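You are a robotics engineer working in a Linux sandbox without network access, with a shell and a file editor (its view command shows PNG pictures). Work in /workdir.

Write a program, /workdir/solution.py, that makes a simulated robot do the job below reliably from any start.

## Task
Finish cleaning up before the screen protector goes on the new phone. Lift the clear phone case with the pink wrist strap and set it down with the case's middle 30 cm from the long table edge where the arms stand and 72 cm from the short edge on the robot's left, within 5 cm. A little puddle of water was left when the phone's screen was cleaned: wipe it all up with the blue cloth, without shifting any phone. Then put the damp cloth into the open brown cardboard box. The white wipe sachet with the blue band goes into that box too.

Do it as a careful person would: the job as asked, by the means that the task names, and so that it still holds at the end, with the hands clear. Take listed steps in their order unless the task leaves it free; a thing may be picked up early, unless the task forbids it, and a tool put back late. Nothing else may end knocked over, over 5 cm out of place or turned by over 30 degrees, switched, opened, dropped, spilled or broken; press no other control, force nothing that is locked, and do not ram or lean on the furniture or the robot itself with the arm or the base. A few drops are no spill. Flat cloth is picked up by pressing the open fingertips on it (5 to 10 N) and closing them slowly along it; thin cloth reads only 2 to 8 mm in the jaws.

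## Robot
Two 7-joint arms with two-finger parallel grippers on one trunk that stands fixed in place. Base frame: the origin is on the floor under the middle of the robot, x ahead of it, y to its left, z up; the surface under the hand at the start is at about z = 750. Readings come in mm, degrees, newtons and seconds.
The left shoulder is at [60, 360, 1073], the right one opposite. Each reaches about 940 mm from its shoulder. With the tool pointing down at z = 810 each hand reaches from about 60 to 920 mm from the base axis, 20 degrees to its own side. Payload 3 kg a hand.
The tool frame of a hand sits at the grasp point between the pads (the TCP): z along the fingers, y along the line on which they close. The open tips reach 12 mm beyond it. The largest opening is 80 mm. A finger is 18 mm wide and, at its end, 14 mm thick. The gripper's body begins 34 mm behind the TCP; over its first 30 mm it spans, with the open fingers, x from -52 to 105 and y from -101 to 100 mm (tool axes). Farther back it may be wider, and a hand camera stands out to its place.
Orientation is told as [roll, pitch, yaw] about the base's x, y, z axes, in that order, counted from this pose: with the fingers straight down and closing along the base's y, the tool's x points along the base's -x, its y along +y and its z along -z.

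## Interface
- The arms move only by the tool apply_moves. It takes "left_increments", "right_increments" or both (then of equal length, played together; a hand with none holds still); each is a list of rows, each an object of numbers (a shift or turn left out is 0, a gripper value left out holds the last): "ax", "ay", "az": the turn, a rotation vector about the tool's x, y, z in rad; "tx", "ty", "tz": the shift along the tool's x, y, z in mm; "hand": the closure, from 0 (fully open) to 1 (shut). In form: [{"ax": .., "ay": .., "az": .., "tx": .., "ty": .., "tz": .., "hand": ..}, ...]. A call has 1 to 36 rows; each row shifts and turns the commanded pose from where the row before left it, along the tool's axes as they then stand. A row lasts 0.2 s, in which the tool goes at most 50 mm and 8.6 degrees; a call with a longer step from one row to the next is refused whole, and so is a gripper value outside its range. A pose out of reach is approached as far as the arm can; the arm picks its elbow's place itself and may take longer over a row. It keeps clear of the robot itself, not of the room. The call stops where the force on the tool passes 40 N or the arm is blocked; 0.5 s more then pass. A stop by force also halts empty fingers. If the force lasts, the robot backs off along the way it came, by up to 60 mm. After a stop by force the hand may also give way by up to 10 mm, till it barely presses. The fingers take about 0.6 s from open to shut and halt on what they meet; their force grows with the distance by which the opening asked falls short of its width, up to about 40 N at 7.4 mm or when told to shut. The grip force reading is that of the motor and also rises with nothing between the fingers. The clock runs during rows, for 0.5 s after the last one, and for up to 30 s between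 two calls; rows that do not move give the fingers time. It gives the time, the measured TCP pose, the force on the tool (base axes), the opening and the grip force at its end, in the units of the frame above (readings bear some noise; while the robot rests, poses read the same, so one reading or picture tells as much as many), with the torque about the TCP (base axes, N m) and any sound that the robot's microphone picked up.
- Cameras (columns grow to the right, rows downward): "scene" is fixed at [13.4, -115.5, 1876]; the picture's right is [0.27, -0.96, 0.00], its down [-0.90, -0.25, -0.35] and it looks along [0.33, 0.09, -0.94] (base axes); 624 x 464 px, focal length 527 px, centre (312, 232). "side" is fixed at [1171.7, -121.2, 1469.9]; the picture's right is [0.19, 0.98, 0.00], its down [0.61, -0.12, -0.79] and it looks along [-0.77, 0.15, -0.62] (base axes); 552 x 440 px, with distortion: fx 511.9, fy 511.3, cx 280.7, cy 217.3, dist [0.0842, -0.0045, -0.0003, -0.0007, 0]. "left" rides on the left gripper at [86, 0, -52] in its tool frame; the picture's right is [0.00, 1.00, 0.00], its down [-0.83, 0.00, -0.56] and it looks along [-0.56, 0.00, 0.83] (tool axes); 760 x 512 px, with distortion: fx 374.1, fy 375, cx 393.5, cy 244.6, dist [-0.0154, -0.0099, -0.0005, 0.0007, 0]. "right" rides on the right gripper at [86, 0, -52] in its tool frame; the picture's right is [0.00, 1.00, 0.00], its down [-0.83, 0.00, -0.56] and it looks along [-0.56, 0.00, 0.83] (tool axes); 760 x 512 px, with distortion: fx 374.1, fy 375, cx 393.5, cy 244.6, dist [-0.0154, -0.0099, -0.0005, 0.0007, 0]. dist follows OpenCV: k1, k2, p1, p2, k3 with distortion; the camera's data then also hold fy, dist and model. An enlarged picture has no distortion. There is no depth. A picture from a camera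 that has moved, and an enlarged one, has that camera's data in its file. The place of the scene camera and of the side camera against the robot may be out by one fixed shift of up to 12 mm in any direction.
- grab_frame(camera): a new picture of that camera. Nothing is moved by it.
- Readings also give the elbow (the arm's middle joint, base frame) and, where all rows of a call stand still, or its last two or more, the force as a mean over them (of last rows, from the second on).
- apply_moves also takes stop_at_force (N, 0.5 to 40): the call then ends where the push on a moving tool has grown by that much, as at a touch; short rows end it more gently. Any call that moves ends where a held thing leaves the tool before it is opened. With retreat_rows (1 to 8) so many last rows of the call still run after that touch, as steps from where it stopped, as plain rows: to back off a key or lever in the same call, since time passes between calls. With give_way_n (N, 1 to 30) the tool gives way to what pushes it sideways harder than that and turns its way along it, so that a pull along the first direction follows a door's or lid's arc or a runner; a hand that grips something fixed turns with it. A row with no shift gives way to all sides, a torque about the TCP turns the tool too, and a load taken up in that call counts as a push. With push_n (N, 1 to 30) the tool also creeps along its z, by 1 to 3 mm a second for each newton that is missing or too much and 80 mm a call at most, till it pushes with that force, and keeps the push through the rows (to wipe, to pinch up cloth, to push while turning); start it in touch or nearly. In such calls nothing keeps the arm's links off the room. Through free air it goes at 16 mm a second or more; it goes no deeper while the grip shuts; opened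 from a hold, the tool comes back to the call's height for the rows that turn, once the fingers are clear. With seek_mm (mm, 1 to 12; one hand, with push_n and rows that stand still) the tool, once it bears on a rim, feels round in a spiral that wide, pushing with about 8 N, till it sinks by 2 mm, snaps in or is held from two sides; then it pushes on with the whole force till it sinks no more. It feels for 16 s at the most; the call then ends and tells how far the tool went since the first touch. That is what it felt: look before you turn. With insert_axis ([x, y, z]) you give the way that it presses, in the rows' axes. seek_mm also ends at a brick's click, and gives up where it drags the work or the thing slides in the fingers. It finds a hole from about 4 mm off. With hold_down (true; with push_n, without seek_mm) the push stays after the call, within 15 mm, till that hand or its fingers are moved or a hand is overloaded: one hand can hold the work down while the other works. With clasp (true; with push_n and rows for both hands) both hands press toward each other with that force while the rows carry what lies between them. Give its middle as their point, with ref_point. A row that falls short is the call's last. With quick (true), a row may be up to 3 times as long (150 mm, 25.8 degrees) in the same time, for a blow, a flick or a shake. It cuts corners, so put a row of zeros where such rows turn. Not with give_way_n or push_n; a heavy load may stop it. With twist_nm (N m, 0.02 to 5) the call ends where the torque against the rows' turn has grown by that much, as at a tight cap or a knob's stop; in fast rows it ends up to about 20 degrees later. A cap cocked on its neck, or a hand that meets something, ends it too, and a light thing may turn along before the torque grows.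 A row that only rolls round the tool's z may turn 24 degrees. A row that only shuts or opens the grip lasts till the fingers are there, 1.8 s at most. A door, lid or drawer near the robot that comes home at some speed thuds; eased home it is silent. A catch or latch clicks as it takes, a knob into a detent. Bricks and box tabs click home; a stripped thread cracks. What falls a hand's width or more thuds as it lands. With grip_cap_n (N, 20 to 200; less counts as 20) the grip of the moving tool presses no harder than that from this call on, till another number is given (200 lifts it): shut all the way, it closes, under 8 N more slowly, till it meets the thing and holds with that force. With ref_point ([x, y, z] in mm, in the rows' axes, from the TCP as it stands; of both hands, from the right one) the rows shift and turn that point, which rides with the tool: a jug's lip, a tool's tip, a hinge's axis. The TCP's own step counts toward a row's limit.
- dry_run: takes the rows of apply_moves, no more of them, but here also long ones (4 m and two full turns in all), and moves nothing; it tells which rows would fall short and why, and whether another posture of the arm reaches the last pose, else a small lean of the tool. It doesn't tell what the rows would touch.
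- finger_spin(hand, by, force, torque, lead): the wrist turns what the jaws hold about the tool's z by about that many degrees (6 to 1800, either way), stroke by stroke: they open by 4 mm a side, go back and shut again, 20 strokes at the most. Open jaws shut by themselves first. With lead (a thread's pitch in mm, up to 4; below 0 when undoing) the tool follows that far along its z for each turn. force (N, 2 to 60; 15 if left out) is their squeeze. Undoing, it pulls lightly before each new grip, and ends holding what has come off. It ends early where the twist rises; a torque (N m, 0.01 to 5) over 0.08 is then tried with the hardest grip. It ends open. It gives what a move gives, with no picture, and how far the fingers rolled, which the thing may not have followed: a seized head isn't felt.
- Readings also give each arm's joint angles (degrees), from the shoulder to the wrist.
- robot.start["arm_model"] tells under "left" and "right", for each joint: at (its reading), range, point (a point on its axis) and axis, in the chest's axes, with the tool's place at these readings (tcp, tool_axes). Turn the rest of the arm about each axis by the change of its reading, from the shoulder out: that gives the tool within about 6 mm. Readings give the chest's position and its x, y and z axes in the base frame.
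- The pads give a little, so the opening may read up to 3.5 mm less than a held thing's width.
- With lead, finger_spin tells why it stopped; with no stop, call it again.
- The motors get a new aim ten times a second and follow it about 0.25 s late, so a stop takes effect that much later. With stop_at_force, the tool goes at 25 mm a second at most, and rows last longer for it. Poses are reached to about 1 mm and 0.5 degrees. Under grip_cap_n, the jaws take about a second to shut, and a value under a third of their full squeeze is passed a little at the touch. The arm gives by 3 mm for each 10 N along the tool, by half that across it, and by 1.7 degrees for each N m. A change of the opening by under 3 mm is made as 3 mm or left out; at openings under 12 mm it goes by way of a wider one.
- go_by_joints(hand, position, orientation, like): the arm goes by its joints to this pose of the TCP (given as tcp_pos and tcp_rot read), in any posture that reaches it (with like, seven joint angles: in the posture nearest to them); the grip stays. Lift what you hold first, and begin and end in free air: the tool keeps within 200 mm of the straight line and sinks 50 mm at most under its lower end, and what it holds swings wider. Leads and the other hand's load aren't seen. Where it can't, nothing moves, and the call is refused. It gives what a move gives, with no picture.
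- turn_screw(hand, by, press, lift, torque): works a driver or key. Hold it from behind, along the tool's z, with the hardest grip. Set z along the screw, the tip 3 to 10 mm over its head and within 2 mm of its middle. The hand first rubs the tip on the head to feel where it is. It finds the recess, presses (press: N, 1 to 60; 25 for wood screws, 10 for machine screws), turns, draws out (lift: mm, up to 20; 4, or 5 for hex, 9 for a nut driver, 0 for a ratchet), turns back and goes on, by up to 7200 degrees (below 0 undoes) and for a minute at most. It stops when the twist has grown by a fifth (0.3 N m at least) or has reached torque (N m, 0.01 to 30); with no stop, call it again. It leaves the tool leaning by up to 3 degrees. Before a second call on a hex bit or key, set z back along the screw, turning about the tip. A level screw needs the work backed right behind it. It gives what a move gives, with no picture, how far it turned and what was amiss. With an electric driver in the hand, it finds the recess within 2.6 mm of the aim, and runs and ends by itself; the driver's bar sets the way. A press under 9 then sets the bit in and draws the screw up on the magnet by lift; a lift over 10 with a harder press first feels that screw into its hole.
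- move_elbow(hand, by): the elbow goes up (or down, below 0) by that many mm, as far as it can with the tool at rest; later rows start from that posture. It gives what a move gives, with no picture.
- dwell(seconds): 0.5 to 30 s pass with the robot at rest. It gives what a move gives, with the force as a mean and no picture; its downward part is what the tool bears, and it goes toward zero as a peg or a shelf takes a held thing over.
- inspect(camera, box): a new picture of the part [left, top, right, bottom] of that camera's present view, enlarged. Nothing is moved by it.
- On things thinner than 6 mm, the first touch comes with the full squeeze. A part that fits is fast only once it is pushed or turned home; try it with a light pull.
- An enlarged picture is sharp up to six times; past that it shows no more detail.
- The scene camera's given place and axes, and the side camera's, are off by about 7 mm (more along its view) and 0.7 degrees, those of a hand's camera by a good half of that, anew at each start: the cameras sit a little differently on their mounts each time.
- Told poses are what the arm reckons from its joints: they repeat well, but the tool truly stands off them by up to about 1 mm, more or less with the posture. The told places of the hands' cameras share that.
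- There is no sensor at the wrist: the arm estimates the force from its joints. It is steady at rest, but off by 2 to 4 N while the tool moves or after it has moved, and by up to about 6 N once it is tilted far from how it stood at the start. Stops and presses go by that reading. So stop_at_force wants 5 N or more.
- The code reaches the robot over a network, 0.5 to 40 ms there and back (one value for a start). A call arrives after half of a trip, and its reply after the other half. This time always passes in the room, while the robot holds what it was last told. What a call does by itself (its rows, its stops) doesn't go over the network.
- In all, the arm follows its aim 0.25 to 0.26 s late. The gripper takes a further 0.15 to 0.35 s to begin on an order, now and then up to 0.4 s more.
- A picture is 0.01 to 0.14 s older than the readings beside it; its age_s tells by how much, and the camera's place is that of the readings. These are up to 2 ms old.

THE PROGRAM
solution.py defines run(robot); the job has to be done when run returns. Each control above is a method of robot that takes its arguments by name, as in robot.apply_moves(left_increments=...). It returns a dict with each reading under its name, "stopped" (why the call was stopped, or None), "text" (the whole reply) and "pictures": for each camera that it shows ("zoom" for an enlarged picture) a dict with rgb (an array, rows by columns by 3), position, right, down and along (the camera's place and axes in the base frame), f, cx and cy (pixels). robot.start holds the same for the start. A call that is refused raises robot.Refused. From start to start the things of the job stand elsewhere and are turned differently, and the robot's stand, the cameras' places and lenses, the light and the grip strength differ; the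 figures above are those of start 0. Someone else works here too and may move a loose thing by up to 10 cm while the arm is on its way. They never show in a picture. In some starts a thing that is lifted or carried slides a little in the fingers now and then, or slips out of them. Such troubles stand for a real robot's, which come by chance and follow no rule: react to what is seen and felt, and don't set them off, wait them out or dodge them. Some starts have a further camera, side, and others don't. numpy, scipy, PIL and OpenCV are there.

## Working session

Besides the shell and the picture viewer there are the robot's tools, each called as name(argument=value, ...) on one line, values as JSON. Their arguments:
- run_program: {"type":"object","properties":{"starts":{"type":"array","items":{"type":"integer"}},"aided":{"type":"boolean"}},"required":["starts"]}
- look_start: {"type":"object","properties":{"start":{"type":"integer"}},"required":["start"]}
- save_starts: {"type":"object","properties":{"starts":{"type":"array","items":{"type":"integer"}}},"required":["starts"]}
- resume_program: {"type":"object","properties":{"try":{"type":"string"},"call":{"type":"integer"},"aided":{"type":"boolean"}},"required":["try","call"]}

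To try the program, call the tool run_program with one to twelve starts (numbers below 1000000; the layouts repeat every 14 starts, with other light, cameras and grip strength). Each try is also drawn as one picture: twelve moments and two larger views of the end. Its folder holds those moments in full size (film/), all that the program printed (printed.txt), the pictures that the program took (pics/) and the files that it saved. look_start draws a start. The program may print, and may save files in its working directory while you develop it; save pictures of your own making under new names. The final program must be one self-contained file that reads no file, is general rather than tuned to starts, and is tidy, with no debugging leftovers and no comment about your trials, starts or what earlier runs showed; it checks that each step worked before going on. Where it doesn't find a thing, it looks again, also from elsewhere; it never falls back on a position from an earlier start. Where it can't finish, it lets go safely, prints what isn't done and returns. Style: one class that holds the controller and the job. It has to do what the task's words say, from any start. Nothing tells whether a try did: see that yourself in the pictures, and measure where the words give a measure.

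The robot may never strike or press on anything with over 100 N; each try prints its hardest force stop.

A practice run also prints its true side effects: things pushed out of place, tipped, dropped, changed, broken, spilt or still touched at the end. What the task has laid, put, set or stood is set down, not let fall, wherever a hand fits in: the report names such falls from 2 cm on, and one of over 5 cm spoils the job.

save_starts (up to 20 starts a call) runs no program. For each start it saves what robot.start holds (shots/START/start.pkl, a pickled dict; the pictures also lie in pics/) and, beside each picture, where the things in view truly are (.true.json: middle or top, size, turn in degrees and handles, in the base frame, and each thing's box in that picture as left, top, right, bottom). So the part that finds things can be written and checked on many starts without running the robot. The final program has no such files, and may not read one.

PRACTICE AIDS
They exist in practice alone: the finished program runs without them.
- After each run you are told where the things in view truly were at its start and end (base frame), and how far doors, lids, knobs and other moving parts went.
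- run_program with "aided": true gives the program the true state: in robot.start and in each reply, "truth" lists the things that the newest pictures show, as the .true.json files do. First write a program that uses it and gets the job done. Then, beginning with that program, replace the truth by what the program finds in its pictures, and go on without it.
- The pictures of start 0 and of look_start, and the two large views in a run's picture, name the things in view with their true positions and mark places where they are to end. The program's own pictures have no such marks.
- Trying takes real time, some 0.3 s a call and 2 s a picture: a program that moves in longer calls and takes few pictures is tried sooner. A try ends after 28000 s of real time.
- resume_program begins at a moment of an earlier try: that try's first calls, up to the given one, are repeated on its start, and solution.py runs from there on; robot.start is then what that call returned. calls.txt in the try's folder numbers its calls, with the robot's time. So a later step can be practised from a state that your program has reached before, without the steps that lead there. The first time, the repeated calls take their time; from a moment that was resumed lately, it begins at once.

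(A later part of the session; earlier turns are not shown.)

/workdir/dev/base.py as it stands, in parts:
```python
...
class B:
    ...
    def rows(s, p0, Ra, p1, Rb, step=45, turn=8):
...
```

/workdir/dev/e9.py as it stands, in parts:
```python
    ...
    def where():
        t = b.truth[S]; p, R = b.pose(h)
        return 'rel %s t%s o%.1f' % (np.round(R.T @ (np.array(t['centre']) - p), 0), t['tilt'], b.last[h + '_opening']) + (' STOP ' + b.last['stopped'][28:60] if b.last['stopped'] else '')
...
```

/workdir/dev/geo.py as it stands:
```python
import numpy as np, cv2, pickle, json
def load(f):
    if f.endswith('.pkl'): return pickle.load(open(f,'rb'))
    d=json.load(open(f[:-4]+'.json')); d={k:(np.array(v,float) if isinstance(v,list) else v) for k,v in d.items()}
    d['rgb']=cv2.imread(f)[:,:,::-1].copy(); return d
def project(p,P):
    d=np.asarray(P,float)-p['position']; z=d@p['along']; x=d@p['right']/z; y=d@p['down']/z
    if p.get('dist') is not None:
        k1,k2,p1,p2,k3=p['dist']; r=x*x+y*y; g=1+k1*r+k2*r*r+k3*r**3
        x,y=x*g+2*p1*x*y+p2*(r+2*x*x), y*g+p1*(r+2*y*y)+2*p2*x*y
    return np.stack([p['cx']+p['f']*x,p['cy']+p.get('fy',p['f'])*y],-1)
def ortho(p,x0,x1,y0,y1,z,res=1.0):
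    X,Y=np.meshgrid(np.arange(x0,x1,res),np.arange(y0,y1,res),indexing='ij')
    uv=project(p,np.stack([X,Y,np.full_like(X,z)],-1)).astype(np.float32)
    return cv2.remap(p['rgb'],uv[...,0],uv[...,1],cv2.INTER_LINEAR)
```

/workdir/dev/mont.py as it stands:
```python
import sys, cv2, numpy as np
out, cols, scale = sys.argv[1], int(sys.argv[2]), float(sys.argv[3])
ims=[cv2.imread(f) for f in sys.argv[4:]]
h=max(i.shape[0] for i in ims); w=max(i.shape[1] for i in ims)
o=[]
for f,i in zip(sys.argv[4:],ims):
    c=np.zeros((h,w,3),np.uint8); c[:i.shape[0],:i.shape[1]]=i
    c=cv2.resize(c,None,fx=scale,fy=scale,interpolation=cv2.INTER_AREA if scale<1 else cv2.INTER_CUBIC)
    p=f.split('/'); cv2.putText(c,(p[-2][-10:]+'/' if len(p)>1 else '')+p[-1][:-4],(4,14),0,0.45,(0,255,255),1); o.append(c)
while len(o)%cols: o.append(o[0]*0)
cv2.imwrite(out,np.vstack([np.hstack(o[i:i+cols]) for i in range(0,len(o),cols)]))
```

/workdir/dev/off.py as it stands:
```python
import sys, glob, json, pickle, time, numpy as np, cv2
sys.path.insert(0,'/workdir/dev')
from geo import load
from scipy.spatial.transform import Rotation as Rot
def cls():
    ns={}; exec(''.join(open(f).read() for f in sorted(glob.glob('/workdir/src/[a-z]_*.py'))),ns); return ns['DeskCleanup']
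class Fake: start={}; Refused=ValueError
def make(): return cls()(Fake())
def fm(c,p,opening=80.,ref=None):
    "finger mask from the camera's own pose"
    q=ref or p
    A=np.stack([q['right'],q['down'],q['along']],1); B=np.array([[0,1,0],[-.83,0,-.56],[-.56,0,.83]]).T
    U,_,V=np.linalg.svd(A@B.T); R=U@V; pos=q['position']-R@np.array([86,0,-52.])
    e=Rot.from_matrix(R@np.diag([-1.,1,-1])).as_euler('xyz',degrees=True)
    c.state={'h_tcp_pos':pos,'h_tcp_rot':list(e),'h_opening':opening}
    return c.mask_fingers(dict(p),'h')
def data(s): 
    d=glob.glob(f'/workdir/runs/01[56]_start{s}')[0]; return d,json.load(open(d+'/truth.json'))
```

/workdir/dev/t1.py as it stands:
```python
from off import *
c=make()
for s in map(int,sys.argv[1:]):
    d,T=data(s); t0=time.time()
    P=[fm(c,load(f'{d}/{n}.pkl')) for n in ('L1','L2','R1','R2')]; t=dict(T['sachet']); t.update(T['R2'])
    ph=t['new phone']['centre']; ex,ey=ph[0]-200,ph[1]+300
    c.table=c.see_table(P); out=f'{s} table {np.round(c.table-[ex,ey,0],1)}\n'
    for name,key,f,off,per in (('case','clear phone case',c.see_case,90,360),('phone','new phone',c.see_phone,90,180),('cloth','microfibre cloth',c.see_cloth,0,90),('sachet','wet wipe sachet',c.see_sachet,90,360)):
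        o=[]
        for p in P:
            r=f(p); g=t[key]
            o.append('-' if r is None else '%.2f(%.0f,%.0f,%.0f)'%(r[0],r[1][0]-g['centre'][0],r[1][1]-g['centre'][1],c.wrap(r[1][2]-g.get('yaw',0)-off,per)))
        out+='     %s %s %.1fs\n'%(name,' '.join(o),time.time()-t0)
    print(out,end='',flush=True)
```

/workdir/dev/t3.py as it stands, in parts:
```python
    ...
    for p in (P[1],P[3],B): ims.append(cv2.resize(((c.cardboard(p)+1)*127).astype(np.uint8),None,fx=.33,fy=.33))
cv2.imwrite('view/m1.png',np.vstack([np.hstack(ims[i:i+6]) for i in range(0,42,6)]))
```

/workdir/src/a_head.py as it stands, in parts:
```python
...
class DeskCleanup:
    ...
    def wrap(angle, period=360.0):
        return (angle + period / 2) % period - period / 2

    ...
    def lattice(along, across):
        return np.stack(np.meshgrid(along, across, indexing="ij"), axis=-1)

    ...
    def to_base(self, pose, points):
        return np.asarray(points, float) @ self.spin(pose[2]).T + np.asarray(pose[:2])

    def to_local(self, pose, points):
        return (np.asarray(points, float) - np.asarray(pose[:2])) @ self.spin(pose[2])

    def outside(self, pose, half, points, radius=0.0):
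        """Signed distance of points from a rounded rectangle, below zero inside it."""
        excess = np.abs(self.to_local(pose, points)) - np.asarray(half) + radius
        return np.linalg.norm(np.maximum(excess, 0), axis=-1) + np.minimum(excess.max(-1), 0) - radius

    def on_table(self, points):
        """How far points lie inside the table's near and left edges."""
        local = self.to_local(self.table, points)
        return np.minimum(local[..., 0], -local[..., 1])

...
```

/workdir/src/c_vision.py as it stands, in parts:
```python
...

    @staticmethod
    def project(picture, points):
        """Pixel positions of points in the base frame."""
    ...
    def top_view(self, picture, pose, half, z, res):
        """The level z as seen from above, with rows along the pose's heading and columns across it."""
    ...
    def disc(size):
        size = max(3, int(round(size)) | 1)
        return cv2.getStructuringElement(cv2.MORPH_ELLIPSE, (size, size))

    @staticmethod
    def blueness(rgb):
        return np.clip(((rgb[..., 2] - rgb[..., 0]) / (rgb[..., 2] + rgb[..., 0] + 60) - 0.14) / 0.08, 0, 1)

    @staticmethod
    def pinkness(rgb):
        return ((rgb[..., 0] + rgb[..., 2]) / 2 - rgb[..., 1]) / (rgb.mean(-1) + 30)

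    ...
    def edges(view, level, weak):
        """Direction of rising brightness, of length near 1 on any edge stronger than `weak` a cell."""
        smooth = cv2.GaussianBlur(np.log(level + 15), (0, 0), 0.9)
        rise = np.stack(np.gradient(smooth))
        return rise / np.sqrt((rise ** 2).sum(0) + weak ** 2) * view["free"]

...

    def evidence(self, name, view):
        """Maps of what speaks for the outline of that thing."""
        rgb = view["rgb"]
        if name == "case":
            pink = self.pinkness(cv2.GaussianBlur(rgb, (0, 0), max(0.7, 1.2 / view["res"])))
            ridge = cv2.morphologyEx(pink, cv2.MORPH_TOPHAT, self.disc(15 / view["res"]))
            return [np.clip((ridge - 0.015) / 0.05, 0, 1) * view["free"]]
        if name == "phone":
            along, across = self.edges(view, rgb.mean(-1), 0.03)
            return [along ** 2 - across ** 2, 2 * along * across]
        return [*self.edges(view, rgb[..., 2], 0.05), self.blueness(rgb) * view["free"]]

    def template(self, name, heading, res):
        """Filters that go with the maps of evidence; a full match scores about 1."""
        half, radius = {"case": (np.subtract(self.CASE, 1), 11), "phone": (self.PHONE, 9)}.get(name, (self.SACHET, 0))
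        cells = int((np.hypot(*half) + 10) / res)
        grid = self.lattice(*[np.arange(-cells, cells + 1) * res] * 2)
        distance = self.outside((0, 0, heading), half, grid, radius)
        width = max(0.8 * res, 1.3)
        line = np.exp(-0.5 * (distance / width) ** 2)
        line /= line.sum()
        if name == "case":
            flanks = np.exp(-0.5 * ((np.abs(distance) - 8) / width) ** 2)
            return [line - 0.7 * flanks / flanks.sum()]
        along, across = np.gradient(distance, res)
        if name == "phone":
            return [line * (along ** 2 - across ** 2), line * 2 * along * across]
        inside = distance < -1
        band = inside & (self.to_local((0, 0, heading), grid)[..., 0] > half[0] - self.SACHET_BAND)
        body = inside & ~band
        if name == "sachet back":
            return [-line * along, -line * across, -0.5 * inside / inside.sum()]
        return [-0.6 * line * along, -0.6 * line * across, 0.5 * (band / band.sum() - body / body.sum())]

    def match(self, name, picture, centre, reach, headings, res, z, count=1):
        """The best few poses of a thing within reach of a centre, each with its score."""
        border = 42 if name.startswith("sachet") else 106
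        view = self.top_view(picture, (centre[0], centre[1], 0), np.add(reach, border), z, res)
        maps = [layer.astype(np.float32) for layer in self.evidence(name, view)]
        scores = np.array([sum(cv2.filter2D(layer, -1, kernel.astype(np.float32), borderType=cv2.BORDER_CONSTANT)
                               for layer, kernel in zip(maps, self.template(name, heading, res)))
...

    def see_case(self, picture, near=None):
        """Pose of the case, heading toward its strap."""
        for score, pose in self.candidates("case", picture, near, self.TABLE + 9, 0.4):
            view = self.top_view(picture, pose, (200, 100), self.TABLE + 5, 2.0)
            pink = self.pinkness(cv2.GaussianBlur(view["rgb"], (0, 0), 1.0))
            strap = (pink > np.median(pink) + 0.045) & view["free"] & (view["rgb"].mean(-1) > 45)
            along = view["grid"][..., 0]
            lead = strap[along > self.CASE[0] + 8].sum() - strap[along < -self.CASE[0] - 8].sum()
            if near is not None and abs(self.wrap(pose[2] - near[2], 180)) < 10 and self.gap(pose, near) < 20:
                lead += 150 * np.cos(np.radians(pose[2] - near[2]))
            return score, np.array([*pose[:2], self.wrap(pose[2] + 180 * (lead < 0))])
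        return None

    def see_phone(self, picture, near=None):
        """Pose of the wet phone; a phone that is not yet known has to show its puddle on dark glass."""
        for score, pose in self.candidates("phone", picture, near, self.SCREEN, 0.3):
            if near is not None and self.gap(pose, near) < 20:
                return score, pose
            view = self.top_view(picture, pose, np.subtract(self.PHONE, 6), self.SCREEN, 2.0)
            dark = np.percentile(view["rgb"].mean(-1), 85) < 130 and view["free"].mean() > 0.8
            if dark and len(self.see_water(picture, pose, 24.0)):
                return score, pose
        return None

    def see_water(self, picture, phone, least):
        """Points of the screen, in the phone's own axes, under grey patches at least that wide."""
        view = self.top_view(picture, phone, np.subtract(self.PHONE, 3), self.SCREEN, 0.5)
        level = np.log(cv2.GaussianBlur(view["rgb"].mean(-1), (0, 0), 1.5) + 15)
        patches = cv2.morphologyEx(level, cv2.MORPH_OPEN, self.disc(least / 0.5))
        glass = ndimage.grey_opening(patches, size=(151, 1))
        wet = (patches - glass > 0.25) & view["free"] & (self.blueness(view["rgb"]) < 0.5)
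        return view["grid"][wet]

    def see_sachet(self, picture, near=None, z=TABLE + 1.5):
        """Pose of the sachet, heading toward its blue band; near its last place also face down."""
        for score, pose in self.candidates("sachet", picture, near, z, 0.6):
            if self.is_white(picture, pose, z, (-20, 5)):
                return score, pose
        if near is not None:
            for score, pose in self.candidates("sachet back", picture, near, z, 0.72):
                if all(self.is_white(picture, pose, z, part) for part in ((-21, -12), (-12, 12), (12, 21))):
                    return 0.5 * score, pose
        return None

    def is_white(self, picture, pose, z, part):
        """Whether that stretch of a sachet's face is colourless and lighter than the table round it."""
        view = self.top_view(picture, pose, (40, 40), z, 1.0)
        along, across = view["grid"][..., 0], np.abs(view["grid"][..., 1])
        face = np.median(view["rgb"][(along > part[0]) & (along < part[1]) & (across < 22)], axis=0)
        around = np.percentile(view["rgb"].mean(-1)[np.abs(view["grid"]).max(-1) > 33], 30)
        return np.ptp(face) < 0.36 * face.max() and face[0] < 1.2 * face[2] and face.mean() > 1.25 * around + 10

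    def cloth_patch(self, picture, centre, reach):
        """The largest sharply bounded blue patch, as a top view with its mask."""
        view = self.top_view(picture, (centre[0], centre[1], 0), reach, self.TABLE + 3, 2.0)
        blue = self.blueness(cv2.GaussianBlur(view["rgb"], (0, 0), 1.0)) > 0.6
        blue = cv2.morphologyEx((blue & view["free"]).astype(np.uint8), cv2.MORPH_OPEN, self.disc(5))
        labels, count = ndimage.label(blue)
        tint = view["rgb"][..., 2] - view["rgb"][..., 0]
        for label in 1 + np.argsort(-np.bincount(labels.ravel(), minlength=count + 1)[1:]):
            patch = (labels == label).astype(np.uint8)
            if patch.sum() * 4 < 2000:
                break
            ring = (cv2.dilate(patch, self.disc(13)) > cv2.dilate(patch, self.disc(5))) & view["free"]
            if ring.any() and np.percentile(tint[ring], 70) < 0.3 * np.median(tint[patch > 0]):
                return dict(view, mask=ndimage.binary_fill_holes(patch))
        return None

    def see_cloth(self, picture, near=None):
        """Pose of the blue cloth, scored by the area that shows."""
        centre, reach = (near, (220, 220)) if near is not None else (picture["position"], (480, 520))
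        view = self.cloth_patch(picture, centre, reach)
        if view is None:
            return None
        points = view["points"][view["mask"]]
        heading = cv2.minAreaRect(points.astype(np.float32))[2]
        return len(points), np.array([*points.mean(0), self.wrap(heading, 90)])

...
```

```bash
cd /workdir && cat > dev/t5.py <<'E'
from off import *
c=make(); rows=[]
cases=[(14,'L1',0,0,0),(14,'L2',400,178,81),(15,'R2',380,-785,6),(17,'L2',404,175,81),(17,'R2',123,-107,8),(19,'L1',0,0,0),(20,'L1',0,0,0),(20,'L1',-174,216,-89),(20,'R1',0,-9,0),(22,'R1',-177,132,-89),(22,'R1',-6,2,0),(25,'L1',50,216,-81),(25,'L1',0,0,0),(25,'R1',3,-5,0),(26,'R2',155,-35,3),(24,'L2',389,177,81),(24,'L2',-8,2,0)]
for s,n,dx,dy,dh in cases:
    d,T=data(s); g=T['sachet']['new phone']['centre']
    p=fm(c,load(f'{d}/{n}.pkl')); v=c.top_view(p,(g[0]+dx,g[1]+dy,dh),(105,55),760,.65)
    im=(255*(v['rgb'][...,::-1]/255)**.6).astype(np.uint8).copy(); cv2.putText(im,f'{s}{n} {dx}',(2,12),0,.45,(0,255,255)); rows.append(im)
rows.append(rows[0]*0)
cv2.imwrite('view/m1.png',np.vstack([np.hstack(rows[:9]),np.hstack(rows[9:])]))
E
python3 dev/t5.py
```

```text
(no output)
```

View /workdir/view/m1.png

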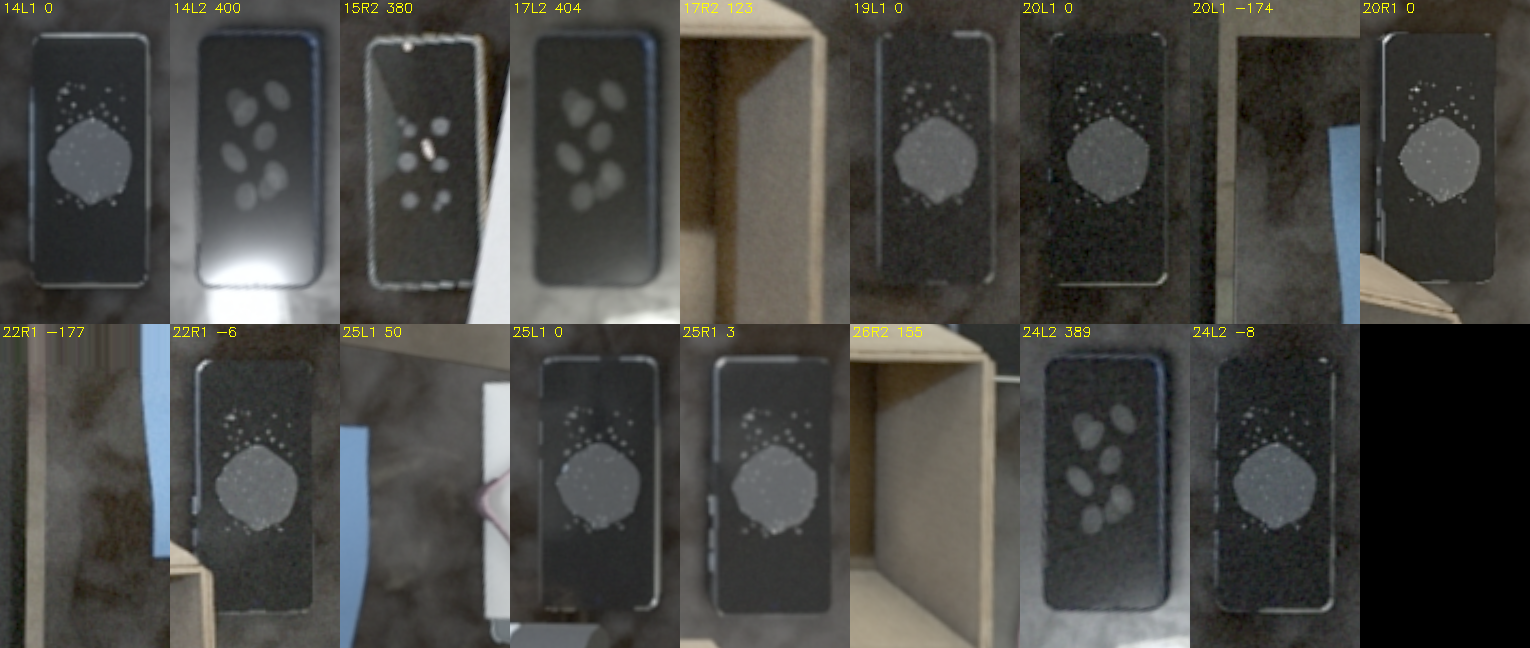

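```bash
cd /workdir && python3 - <<'E'
s=open('src/c_vision.py').read()
a=s.index('    def evidence(self'); b=s.index('    def see_case(')
new='''    def evidence(self, name, view):
        """Maps of what speaks for the outline of that thing."""
        rgb = view["rgb"]
        if name == "case":
            pink = self.pinkness(cv2.GaussianBlur(rgb, (0, 0), max(0.7, 1.2 / view["res"])))
            ridge = cv2.morphologyEx(pink, cv2.MORPH_TOPHAT, self.disc(15 / view["res"]))
            return [np.clip((ridge - 0.015) / 0.05, 0, 1) * view["free"]]
        if name == "puddle":
            return self.edges(view, rgb.mean(-1), 0.04)
        if name == "phone":
            along, across = self.edges(view, rgb.mean(-1), 0.03)
            return [along ** 2 - across ** 2, 2 * along * across]
        return [*self.edges(view, rgb[..., 2], 0.05), self.blueness(rgb) * view["free"]]

    def template(self, name, heading, res):
        """Filters that go with the maps of evidence; a full match scores about 1.

        A puddle is round, so its radius stands in for the heading.
        """
        half, radius = {"case": (np.subtract(self.CASE, 1), 11), "phone": (self.PHONE, 9),
                        "puddle": ((heading, heading), heading)}.get(name, (self.SACHET, 0))
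        cells = int((np.hypot(*half) + 10) / res)
        grid = self.lattice(*[np.arange(-cells, cells + 1) * res] * 2)
        distance = self.outside((0, 0, heading), half, grid, radius)
        width = max(0.8 * res, 1.3)
        line = np.exp(-0.5 * (distance / width) ** 2)
        line /= line.sum()
        along, across = np.gradient(distance, res)
        if name == "case":
            flanks = np.exp(-0.5 * ((np.abs(distance) - 8) / width) ** 2)
            return [line - 0.7 * flanks / flanks.sum()]
        if name == "puddle":
            return [-line * along, -line * across]
        if name == "phone":
            return [line * (along ** 2 - across ** 2), line * 2 * along * across]
        inside = distance < -1
        band = inside & (self.to_local((0, 0, heading), grid)[..., 0] > half[0] - self.SACHET_BAND)
        body = inside & ~band
        if name == "sachet back":
            return [-line * along, -line * across, -0.5 * inside / inside.sum()]
        return [-0.6 * line * along, -0.6 * line * across, 0.5 * (band / band.sum() - body / body.sum())]

    def match(self, name, picture, centre, reach, headings, res, z, count=1):
        """The best few poses of a thing within reach of a centre, each with its score."""
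        border = 106 if name in ("case", "phone") else 48
        view = self.top_view(picture, (centre[0], centre[1], 0), np.add(reach, border), z, res)
        maps = [layer.astype(np.float32) for layer in self.evidence(name, view)]
        scores = np.array([sum(cv2.filter2D(layer, -1, kernel.astype(np.float32), borderType=cv2.BORDER_CONSTANT)
                               for layer, kernel in zip(maps, self.template(name, heading, res)))
                           for heading in headings])
        allowed = (np.abs(view["grid"]) <= reach).all(-1) & (self.on_table(view["points"]) > -15)
        best = np.where(allowed, scores.max(0), -1)
        found = []
        for _ in range(count):
            cell = np.unravel_index(best.argmax(), best.shape)
            place = view["points"][cell]
            found.append((best[cell], np.array([*place, headings[scores[:, cell[0], cell[1]].argmax()]])))
            best[np.linalg.norm(view["points"] - place, axis=-1) < 40] = -1
        return found

    def search_area(self, picture, near, reach):
        """Centre and reach of a search: round a place, or all that the picture shows of the table."""
        return (near, (reach, reach)) if near is not None else (picture["position"], (400, 520))

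    def candidates(self, name, picture, near, z, least, reach=130):
        """Well fitting poses of a thing, best first."""
        headings = np.arange(0, 360, 10) if name.startswith("sachet") else np.arange(0, 180, 4)
        found = []
        for score, pose in self.match(name, picture, *self.search_area(picture, near, reach), headings, 2.0, z, 3):
            if score > 0.6 * least:
                fine = pose[2] + np.arange(-1, 1.01, 0.2) * (headings[1] * 0.75)
                found += self.match(name, picture, pose, (5, 5), fine, 1.0, z)
        return sorted((item for item in found if item[0] > least), key=lambda item: -item[0])

'''
s=s[:a]+new+s[b:]
old=s[s.index('    def see_phone('):s.index('    def see_water(')]
new='''    def see_phone(self, picture, near=None):
        """Pose of the wet phone: the one at its known place, or else the one under a puddle."""
        if near is not None:
            for score, pose in self.candidates("phone", picture, near, self.SCREEN, 0.3, 20):
                if abs(self.wrap(pose[2] - near[2], 180)) < 10:
                    return score, pose
        area = self.search_area(picture, near, 130)
        for roundness, puddle in self.match("puddle", picture, *area, np.arange(16, 37, 2), 2.0, self.SCREEN, 6):
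            if roundness < 0.5:
                break
            for score, pose in self.candidates("phone", picture, puddle, self.SCREEN, 0.3, 55):
                view = self.top_view(picture, pose, np.subtract(self.PHONE, 6), self.SCREEN, 2.0)
                level = np.log(view["rgb"].mean(-1) + 15)
                radius = np.linalg.norm(view["points"] - puddle[:2], axis=-1)
                if radius.min() < 2:
                    glass, water = level[radius > puddle[2] + 6], np.median(level[radius < puddle[2]])
                    if np.percentile(glass, 75) + 0.2 < water < np.percentile(glass, 25) + 1.5:
                        return score + roundness, pose
        return None

'''
s=s.replace(old,new)
old=s[s.index('    def see_sachet('):s.index('    def cloth_patch(')]
new='''    def see_sachet(self, picture, near=None, z=TABLE + 1.5):
        """Pose of the sachet, heading toward its blue band; near its last place also face down."""
        for score, pose in self.candidates("sachet", picture, near, z, 0.6):
            band = self.top_view(picture, (*self.to_base(pose, (17, 0)), pose[2]), (5, 23), z, 1.0)
            if self.blueness(band["rgb"]).mean() > 0.3 and self.is_white(picture, pose, z, (-20, 5)):
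                return score, pose
        if near is not None:
            for score, pose in self.candidates("sachet back", picture, near, z, 0.72):
                if all(self.is_white(picture, pose, z, part) for part in ((-21, -12), (-12, 12), (12, 21))):
                    return 0.5 * score, pose
        return None

'''+old[old.index('    def is_white('):]
s=s.replace(s[s.index('    def see_sachet('):s.index('    def cloth_patch(')],new)
s=s.replace('''        centre, reach = (near, (220, 220)) if near is not None else (picture["position"], (480, 520))
        view = self.cloth_patch(picture, centre, reach)''','''        view = self.cloth_patch(picture, *self.search_area(picture, near, 220))''')
open('src/c_vision.py','w').write(s)
E
export OMP_NUM_THREADS=1; (python3 dev/t1.py 14 15 16 17 18 19 20 > /tmp/a.txt 2>&1 & python3 dev/t1.py 21 22 23 24 25 26 27 > /tmp/b.txt 2>&1; wait); cat /tmp/a.txt /tmp/b.txt | grep -v 'cloth\|table\|case'
```

```text
     phone 1.64(-2,2,-1) 1.52(0,2,-1) 1.24(13,-866,-83) 1.39(0,-15,-1) 19.6s
     sachet 0.97(-1,3,0) 0.62(-0,3,3) 0.96(1,-10,0) - 26.1s
     phone 1.51(5,2,0) 1.55(8,2,0) 1.47(-2,3,-1) 1.34(0,4,-1) 9.5s
     sachet 0.94(4,2,0) 0.67(512,-12,84) 0.88(-2,5,0) - 15.5s
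     phone 1.48(8,-2,-2) 1.56(3,2,0) 1.49(-10,-10,-1) 1.33(-5,-10,-1) 8.9s
     sachet - 0.79(-1,-5,-1) 0.94(-7,-6,-1) 0.95(-6,-6,-1) 14.6s
     phone 1.50(4,4,0) 1.54(8,3,-1) 1.47(-1,-0,0) 1.36(0,-1,0) 8.8s
     sachet 0.92(7,1,0) 0.92(9,1,0) 0.90(1,-0,0) 0.82(0,0,0) 14.9s
     phone 1.55(3,7,1) 1.42(7,6,0) 1.61(3,-5,0) 1.49(3,-5,0) 9.3s
     sachet 0.96(5,9,-0) 0.96(8,7,-0) 0.93(4,-4,-0) 0.92(3,-4,-0) 15.6s
     phone 1.47(-3,-2,0) 1.46(-0,-4,0) 1.58(-2,-8,0) 1.46(1,-9,-1) 9.5s
     sachet 0.91(-1,2,1) 0.93(2,0,1) 0.90(-1,-2,-0) 0.87(-0,-2,-0) 16.1s
     phone 1.34(-3,1,-1) 1.49(-1,-0,-1) 1.41(-4,-15,-1) 1.31(-0,-14,-1) 9.4s
     sachet 0.92(0,1,0) 0.94(-0,1,0) 0.94(-2,-9,-1) 0.93(-2,-9,-1) 15.8s
     phone 1.53(-1,-2,0) 1.37(5,-7,1) 1.55(-1,-0,0) 1.47(2,4,0) 19.8s
     sachet 0.95(3,2,0) 0.94(4,-3,0) 0.96(-2,4,-1) 0.94(-1,7,-1) 26.3s
     phone 1.52(-6,1,1) 1.60(-5,-0,1) 1.36(-7,2,1) 1.37(-10,0,1) 9.3s
     sachet 0.95(-6,-1,0) 0.63(471,-21,73) 0.91(-6,2,0) 0.64(518,-10,166) 15.2s
     phone 1.57(3,-2,0) 1.63(2,-1,0) 1.57(-2,1,1) 1.43(-3,-1,0) 8.9s
     sachet 0.96(1,-6,-0) 0.96(0,-4,-0) 0.90(2,3,-0) 0.91(1,2,-0) 14.6s
     phone 1.51(-8,3,-1) 1.42(-9,4,0) 1.47(1,-7,0) 1.51(4,-6,0) 8.7s
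     sachet 0.94(-10,1,0) 0.64(534,-90,-80) 0.95(4,-4,0) 0.66(587,-226,-170) 14.8s
     phone 1.44(-2,4,1) 1.58(1,5,0) 1.41(-0,-0,0) 1.51(-4,-0,-1) 9.5s
     sachet 0.94(-2,0,0) 0.95(-1,1,0) 0.89(3,-5,0) 0.89(-4,-4,0) 15.8s
     phone 1.45(-4,1,-1) 1.53(-5,2,0) 1.44(0,10,1) 1.38(-2,9,1) 9.9s
     sachet 0.91(-7,-2,0) 0.92(-6,-2,0) 0.92(4,5,0) 0.91(-1,5,0) 16.5s
     phone 1.48(-2,-7,1) 1.38(0,-10,0) 1.65(-11,1,0) 1.52(-10,4,1) 9.3s
     sachet 0.95(-0,-9,0) 0.92(0,-10,0) 0.95(-8,2,0) 0.93(-7,2,0) 15.8s
```

```bash
cd /workdir && python3 - <<'E'
s=open('src/c_vision.py').read()
old=s[s.index('    def blueness(rgb):'):s.index('    @staticmethod\n    def pinkness')]
new='''    def blueness(rgb):
        red, green, blue = rgb[..., 0], rgb[..., 1], rgb[..., 2]
        lead = np.minimum((blue - red) / (blue + red + 60) - 0.14, 2 * (blue - green) / (blue + green + 60) - 0.04)
        return np.clip(lead / 0.08, 0, 1)

'''
s=s.replace(old,new); open('src/c_vision.py','w').write(s)
E
cat > dev/t6.py <<'E'
from off import *
import os
c=make()
for s in map(int,sys.argv[1:]):
    d,T=data(s); t0=time.time()
    ph=T['sachet']['new phone']['centre']; c.table=np.array([ph[0]-200,ph[1]+300,0]); out=f'{s} '
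    for n,key,f,off,per,op in (('case','clear phone case',c.see_case,90,360,80),('case_h','clear phone case',c.see_case,90,360,30),('phone','new phone',c.see_phone,90,180,80),('cloth_h','microfibre cloth',c.see_cloth,0,90,80),('phone','microfibre cloth',c.see_cloth,0,90,80),*[(k,'wet wipe sachet',c.see_sachet,90,360,80) for k in ('sachet','sachet_h0','sachet_h830','sachet_h785')]):
        if not os.path.exists(f'{d}/{n}.pkl'): continue
        p=fm(c,load(f'{d}/{n}.pkl'),op); g=T[n][key]
        r=f(p,np.array([g['centre'][0]+5,g['centre'][1]-6,g.get('yaw',0)+off]))
        out+=' %s '%n+('-' if r is None else '%.2f(%.0f,%.0f,%.0f)'%(r[0],r[1][0]-g['centre'][0],r[1][1]-g['centre'][1],c.wrap(r[1][2]-g.get('yaw',0)-off,per)))
    for n in ('L2','R2'):
        r=c.see_sachet(fm(c,load(f'{d}/{n}.pkl'))); g=T['R2'].get('wet wipe sachet',T['sachet']['wet wipe sachet'])
        out+=' %s '%n+('-' if r is None else '%.2f(%.0f,%.0f)'%(r[0],r[1][0]-g['centre'][0],r[1][1]-g['centre'][1]))
    print(out,'%.1fs'%(time.time()-t0),flush=True)
E
export OMP_NUM_THREADS=1; (python3 dev/t6.py 14 15 16 17 18 19 20 > /tmp/a.txt 2>&1 & python3 dev/t6.py 21 22 23 24 25 26 27 > /tmp/b.txt 2>&1; wait); cat /tmp/a.txt /tmp/b.txt
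```

```text
14  case 0.82(0,2,-0) case_h 0.48(3,1,0) phone 0.76(0,2,0) cloth_h 5621.00(-2,2,0) phone 5713.00(-0,1,1) sachet 0.96(2,-8,0) sachet_h0 0.95(2,-7,-1) sachet_h830 0.95(2,-6,-1) sachet_h785 0.93(2,-6,0) L2 0.62(-0,3) R2 0.61(4,-10) 6.7s
15  case 0.69(6,-2,-0) case_h 0.51(4,-7,1) phone 0.67(5,-1,0) cloth_h 5528.00(5,-2,0) phone 5543.00(6,-4,4) sachet 0.93(-2,5,0) sachet_h0 0.94(-2,6,0) sachet_h830 0.94(-2,5,0) sachet_h785 0.92(-2,5,0) L2 - R2 - 5.9s
16  case 0.87(4,3,-0) case_h - phone 0.81(6,3,-1) cloth_h 6282.00(2,2,4) phone 5919.00(5,6,1) sachet 0.94(-4,-4,0) sachet_h0 0.97(-5,-3,-1) sachet_h830 0.96(-5,-3,-1) sachet_h785 0.92(-5,-2,0) L2 0.79(-1,-5) R2 0.95(-6,-6) 6.3s
17  case 0.65(6,0,0) case_h 0.48(6,-1,0) phone 0.69(5,1,0) cloth_h 5273.00(3,1,0) phone 5290.00(5,-6,1) sachet 0.89(1,0,0) sachet_h0 0.90(-2,0,0) sachet_h830 0.88(-1,-1,0) sachet_h785 0.85(0,0,0) L2 0.92(9,1) R2 0.82(0,0) 6.1s
18  case 0.57(3,3,0) case_h 0.41(4,-1,0) phone 0.59(5,3,0) cloth_h 5274.00(3,2,4) phone 5414.00(4,-2,2) sachet 0.93(5,-4,-0) sachet_h0 0.92(4,-4,-0) sachet_h830 0.89(4,-3,-0) sachet_h785 0.83(6,-3,-0) L2 0.96(8,7) R2 0.92(3,-4) 6.1s
19  case 0.66(-3,-1,1) case_h - phone 0.67(-3,-1,1) cloth_h 4992.00(-5,-3,0) phone 5320.00(-3,-6,2) sachet 0.94(0,1,-0) sachet_h0 0.95(0,0,-0) sachet_h830 0.96(-1,1,-0) sachet_h785 0.96(1,5,-0) L2 0.93(2,0) R2 0.87(-0,-2) 5.9s
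20  case 0.83(-3,1,0) case_h 0.49(-2,1,1) phone 0.70(-1,0,0) cloth_h 5364.00(-5,-2,4) phone 5631.00(-4,-0,1) sachet 0.95(-2,-8,-1) sachet_h0 0.95(-2,-7,-1) sachet_h830 0.95(-1,-6,-1) sachet_h785 0.93(-2,-6,-1) L2 0.94(-0,1) R2 0.93(-2,-9) 6.0s
21  case 0.55(2,-5,0) case_h 0.41(-1,-3,0) phone 0.56(5,-4,1) cloth_h 5107.00(2,-5,0) phone 5270.00(2,-12,1) sachet 0.95(0,4,-1) sachet_h0 0.96(-1,4,-1) sachet_h830 0.94(0,4,-1) sachet_h785 0.94(-1,4,-1) L2 0.94(4,-3) R2 0.94(-1,7) 6.3s
22  case 0.82(-7,-1,1) case_h 0.45(-7,4,1) phone 0.74(-6,0,1) cloth_h 5217.00(-9,-1,1) phone 5592.00(-9,-1,1) sachet 0.93(-2,2,0) sachet_h0 0.94(-4,1,0) sachet_h830 0.94(-2,1,0) sachet_h785 0.93(-9,0,0) L2 - R2 - 5.9s
23  case 0.84(0,-2,0) case_h 0.48(1,-5,0) phone 0.72(0,-3,-1) cloth_h 5722.00(-2,-2,0) phone 5707.00(-0,-3,1) sachet 0.92(2,-1,-0) sachet_h0 0.91(0,-1,-0) L2 0.96(0,-4) R2 0.91(1,2) 5.6s
24  case 0.85(-5,1,0) case_h 0.48(-3,1,1) phone 0.73(-5,1,-1) cloth_h 5510.00(-6,0,0) phone 5841.00(-5,1,3) sachet 0.95(1,3,-2) sachet_h0 0.95(0,3,-2) sachet_h830 0.95(-1,3,0) sachet_h785 0.86(-2,3,0) L2 - R2 - 6.0s
25  case 0.81(0,3,0) case_h 0.48(2,0,1) phone 0.73(1,3,0) cloth_h 5482.00(-2,3,0) phone 5628.00(-1,2,1) sachet 0.82(1,-6,0) sachet_h0 0.81(-3,-6,0) L2 0.95(-1,1) R2 0.89(-4,-4) 5.3s
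26  case 0.80(-4,-1,0) case_h 0.44(-3,2,0) phone 0.66(-4,-1,-1) cloth_h 5103.00(-7,-0,4) phone 5452.00(-4,-2,3) sachet 0.89(3,2,0) sachet_h0 0.87(0,2,0) sachet_h830 0.78(2,0,0) sachet_h785 0.64(3,-2,0) L2 0.92(-6,-2) R2 0.91(-1,5) 6.2s
27  case 0.64(-1,-7,1) case_h 0.45(-6,-4,1) phone 0.64(-1,-7,0) cloth_h 5255.00(-2,-8,1) phone 5467.00(-1,-12,2) sachet 0.92(-2,2,0) sachet_h0 0.94(-4,1,0) sachet_h830 0.94(-4,1,0) sachet_h785 0.92(-2,1,0) L2 0.92(0,-10) R2 0.93(-7,2) 6.1s
```

```bash
cd /workdir && for r in 003_start0 004_start0 005_start0 006_start0 007_start0 008_start0 009_start2 010_start2 011_start2 012_start2 013_start2; do echo "== $r: $(ls runs/$r | grep -v 'film\|calls\|printed\|pics' | tr '\n' ' ')"; done; cat dev/e3.py dev/e4.py dev/e5.py; cat dev/geo.py
```

```text
== 003_start0: c0.pkl c0.png c1.pkl c1.png c2.pkl c2.png c3.pkl c3.png c4.pkl c4.png c5.pkl c5.png c6.pkl c6.png c7.pkl c7.png d0.pkl d0.png d1.pkl d1.png d2.pkl d2.png solution.py 
== 004_start0: solution.py w0.pkl w0.png w1.pkl w1.png w2.pkl w2.png w3.pkl w3.png w4.pkl w4.png w5.pkl w5.png w6.pkl w6.png 
== 005_start0: phone_zoom.pkl phone_zoom.png s0.pkl s0.png s1.pkl s1.png s2.pkl s2.png s3.pkl s3.png s4.pkl s4.png solution.py 
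== 006_start0: h0.pkl h0.png h0_pose.pkl h1.pkl h1.png h1_pose.pkl h2.pkl h2.png h2_pose.pkl s0.pkl s0.png s1.pkl s1.png s2.pkl s2.png s3.pkl s3.png s4.pkl s4.png solution.py 
== 007_start0: s4.pkl s4.png solution.py 
== 008_start0: h0.pkl h0.png h0_pose.pkl h1.pkl h1.png h1_pose.pkl h2.pkl h2.png solution.py 
== 009_start2: solution.py 
== 010_start2: solution.py 
== 011_start2: solution.py z0.pkl z0.png 
== 012_start2: in.pkl in.png solution.py 
== 013_start2: solution.py 
def run(robot):
    b = B(robot); L = 'left'; Rr = 'right'
    def look(name):
        b.rel(L, [0, 0, 100], step=25)
        b.go(L, [400, 255, 900], ori(0)); b.pic(L, name); b.tr('new phone', 'microfibre cloth')
    b.go(L, [365, 150, 900], ori(0))
    b.go(L, [365, 150, 779], ori(0), step=15); b.pic(L, 'w0')
    b.go(L, [415, 150, 779], ori(0), step=6); b.pic(L, 'w1')
    look('w2')
    b.go(L, [365, 150, 900], ori(0))
    b.go(L, [365, 150, 779], ori(0), step=15)
    b.touch(L, 10); b.tr('new phone')
    p, R = b.pose(L)
    b.go(L, [415, 150, p[2]], ori(0), step=6, push_n=3); b.pic(L, 'w3'); b.tr('new phone')
    look('w4')
    b.go(L, [400, 255, 1000], ori(0))
    b.go(L, [573, -9, 1000], ori(0))
    b.go(L, [573, -9, 860], ori(0), step=15); b.pic(L, 'w5'); b.tr('microfibre cloth')
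    b.grip(L, 80); b.do(L, [dict()] * 5)
    b.go(L, [573, -9, 1050], ori(0)); b.pic(L, 'w6'); b.tr('microfibre cloth')
def run(robot):
    b = B(robot); L = 'left'; Rr = 'right'
    b.go(L, [450, 400, 1100], ori(0))
    for k in range(3):
        for z in (900, 800, 790, 785):
            c = np.array(b.truth['wet wipe sachet']['centre']); yaw = b.truth['wet wipe sachet']['yaw'] + 90
            b.go(Rr, [c[0], c[1], z], ori(yaw), hand=1 - 75 / 80)
        b.go(Rr, [c[0], c[1], 767], ori(yaw), step=20)
        b.touch(Rr, 12)
        b.do(Rr, [dict()] * 3, push_n=3); b.show(Rr)
        b.grip(Rr, 0, 1, grip_cap_n=20); b.tr('wet wipe sachet')
        b.rel(Rr, [0, 0, 200], step=15);  b.tr('wet wipe sachet')
        if b.last['right_opening'] > 45: break
    b.go(Rr, [573, -9, 960], ori(0), step=20)
    b.go(Rr, [573, -9, 857], ori(0), step=15); b.tr('wet wipe sachet')
    b.grip(Rr, 70); b.do(Rr, [dict()] * 3); print(b.last['text'][-300:])
    b.go(Rr, [573, -9, 1050], ori(0)); b.pic(Rr, 's4'); b.tr('wet wipe sachet')
def run(robot):
    b = B(robot); L = 'left'; Rr = 'right'
    b.go(Rr, [600, -100, 1100], ori(90), hand=1 - 40 / 80)
    Rl = Rot.from_euler('z', -90, degrees=True).as_matrix() @ ori(0, -56)
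    cam = np.array([600, 110, 1090]); 
    b.go(L, cam - Rl @ np.array([86., 0, -52]), Rl)
    b.pic(L, 'h0', [330, 190, 460, 280]); pickle.dump(b.pose(Rr), open('h0_pose.pkl', 'wb'))
    b.pic(Rr, 'h2', [230, 320, 400, 460])
    b.go(Rr, [600, -100, 1100], ori(40))
    b.pic(L, 'h1', [330, 190, 460, 280]); pickle.dump(b.pose(Rr), open('h1_pose.pkl', 'wb'))
import numpy as np, cv2, pickle, json
def load(f):
    if f.endswith('.pkl'): return pickle.load(open(f,'rb'))
    d=json.load(open(f[:-4]+'.json')); d={k:(np.array(v,float) if isinstance(v,list) else v) for k,v in d.items()}
    d['rgb']=cv2.imread(f)[:,:,::-1].copy(); return d
def project(p,P):
    d=np.asarray(P,float)-p['position']; z=d@p['along']; x=d@p['right']/z; y=d@p['down']/z
    if p.get('dist') is not None:
        k1,k2,p1,p2,k3=p['dist']; r=x*x+y*y; g=1+k1*r+k2*r*r+k3*r**3
        x,y=x*g+2*p1*x*y+p2*(r+2*x*x), y*g+p1*(r+2*y*y)+2*p2*x*y
    return np.stack([p['cx']+p['f']*x,p['cy']+p.get('fy',p['f'])*y],-1)
def ortho(p,x0,x1,y0,y1,z,res=1.0):
    X,Y=np.meshgrid(np.arange(x0,x1,res),np.arange(y0,y1,res),indexing='ij')
    uv=project(p,np.stack([X,Y,np.full_like(X,z)],-1)).astype(np.float32)
    return cv2.remap(p['rgb'],uv[...,0],uv[...,1],cv2.INTER_LINEAR)
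```

```bash
cd /workdir && cat runs/004_start0/printed.txt | cut -c1-220 | head -40; python3 dev/mont.py view/m1.png 2 1 runs/004_start0/w{1,2,4}.png runs/005_start0/phone_zoom.png
```

```text
go [365 150 900] -> 58.1 [365.0, 149.9, 899.6] [0.2, 0.0, -0.2] F [-1.0, -0.1, 0.3] open 2.2 39.7 
go [365 150 779] -> 60.4 [365.6, 149.8, 779.3] [-0.2, -0.1, -0.1] F [0.0, -0.2, 1.6] open 2.2 39.9 
go [415 150 779] -> 62.8 [414.9, 150.1, 779.3] [-0.2, 0.0, -0.2] F [0.2, -0.2, 1.9] open 2.2 40.0 
go [414.9 150.1 879.3] -> 64.1 [414.3, 149.8, 879.3] [-0.2, 0.0, -0.1] F [-0.2, -1.4, 0.1] open 2.2 40.2 
go [400 255 900] -> 65.4 [399.6, 255.0, 900.4] [0.3, 0.0, 0.3] F [-0.6, -0.6, 0.7] open 2.2 40.1 
   truth new phone {'centre': [400.0, 150.0, 755.0], 'yaw': -90.0, 'tilt': 1, 'foot_top_z': [749.0, 761.0]}
   truth microfibre cloth {'centre': [401.0, 253.0, 880.0], 'top_z': 906.0, 'own_corners': [[325.0, 267.0, 855.0], [357.0, 214.0, 848.0], [470.0, 228.0, 859.0], [450.0, 271.0, 845.0]]}
go [365 150 900] -> 67.3 [366.5, 149.6, 900.3] [0.2, 0.1, -0.1] F [-0.4, -0.1, 0.7] open 2.2 39.4 
go [365 150 779] -> 70.4 [364.6, 149.8, 778.7] [-0.3, -0.1, -0.1] F [-0.3, -0.8, 2.2] open 2.2 40.2 
go [364.6 149.8 768.7] -> 72.4 [364.4, 149.1, 774.5] [-0.3, -0.1, -0.1] F [-0.5, -1.4, 2.5] open 2.2 40.1 stopped in row 8 (left hand): the force on the tool changed by as much as was asked; the commanded pose now lies o
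   truth new phone {'centre': [400.0, 150.0, 755.0], 'yaw': -90.0, 'tilt': 1, 'foot_top_z': [749.0, 761.0]}
go [415.  150.  774.5] -> 74.7 [414.9, 150.2, 774.6] [-0.2, 0.0, -0.1] F [-2.0, -1.1, 3.4] open 2.2 40.0 
   truth new phone {'centre': [400.0, 150.0, 755.0], 'yaw': -90.0, 'tilt': 1, 'foot_top_z': [749.0, 761.0]}
go [414.9 150.2 874.6] -> 76.1 [414.0, 150.0, 873.6] [-0.3, -0.1, -0.1] F [0.1, -0.8, 0.1] open 2.2 40.0 
go [400 255 900] -> 77.2 [399.9, 254.2, 901.1] [0.0, 0.0, 0.3] F [-1.2, -0.8, 0.7] open 2.2 40.2 
   truth new phone {'centre': [400.0, 150.0, 755.0], 'yaw': -90.0, 'tilt': 1, 'foot_top_z': [749.0, 761.0]}
   truth microfibre cloth {'centre': [401.0, 252.0, 881.0], 'top_z': 907.0, 'own_corners': [[327.0, 268.0, 855.0], [361.0, 211.0, 852.0], [473.0, 237.0, 861.0], [447.0, 275.0, 849.0]]}
go [ 400  255 1000] -> 78.3 [399.8, 255.4, 1000.0] [0.4, 0.3, -0.2] F [-0.1, -0.6, -0.5] open 2.2 40.1 
go [ 573   -9 1000] -> 80.4 [573.5, -9.4, 1000.8] [-0.1, -0.1, 0.0] F [0.4, -1.1, 0.3] open 2.2 40.0 
go [573  -9 860] -> 83.0 [573.2, -9.0, 860.2] [-0.1, -0.1, 0.0] F [-1.6, -1.0, 0.0] open 2.2 40.2 
   truth microfibre cloth {'centre': [574.0, -12.0, 842.0], 'top_z': 873.0, 'own_corners': [[501.0, 12.0, 815.0], [528.0, -47.0, 808.0], [640.0, -24.0, 844.0], [627.0, -5.0, 806.0]]}
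grip 80 -> 84.3 [573.3, -8.8, 860.2] [-0.1, -0.2, 0.0] F [-1.5, -0.8, -0.1] open 80.0 0.1 
go [ 573   -9 1050] -> 87.5 [573.2, -9.4, 1050.2] [0.2, 0.2, 0.1] F [-0.6, -1.0, 1.1] open 80.0 0.1 
   truth microfibre cloth {'centre': [576.0, -11.0, 768.0], 'top_z': 798.0, 'own_corners': [[506.0, 38.0, 757.0], [521.0, -40.0, 758.0], [640.0, -32.0, 781.0], [624.0, -14.0, 758.0]]}
```

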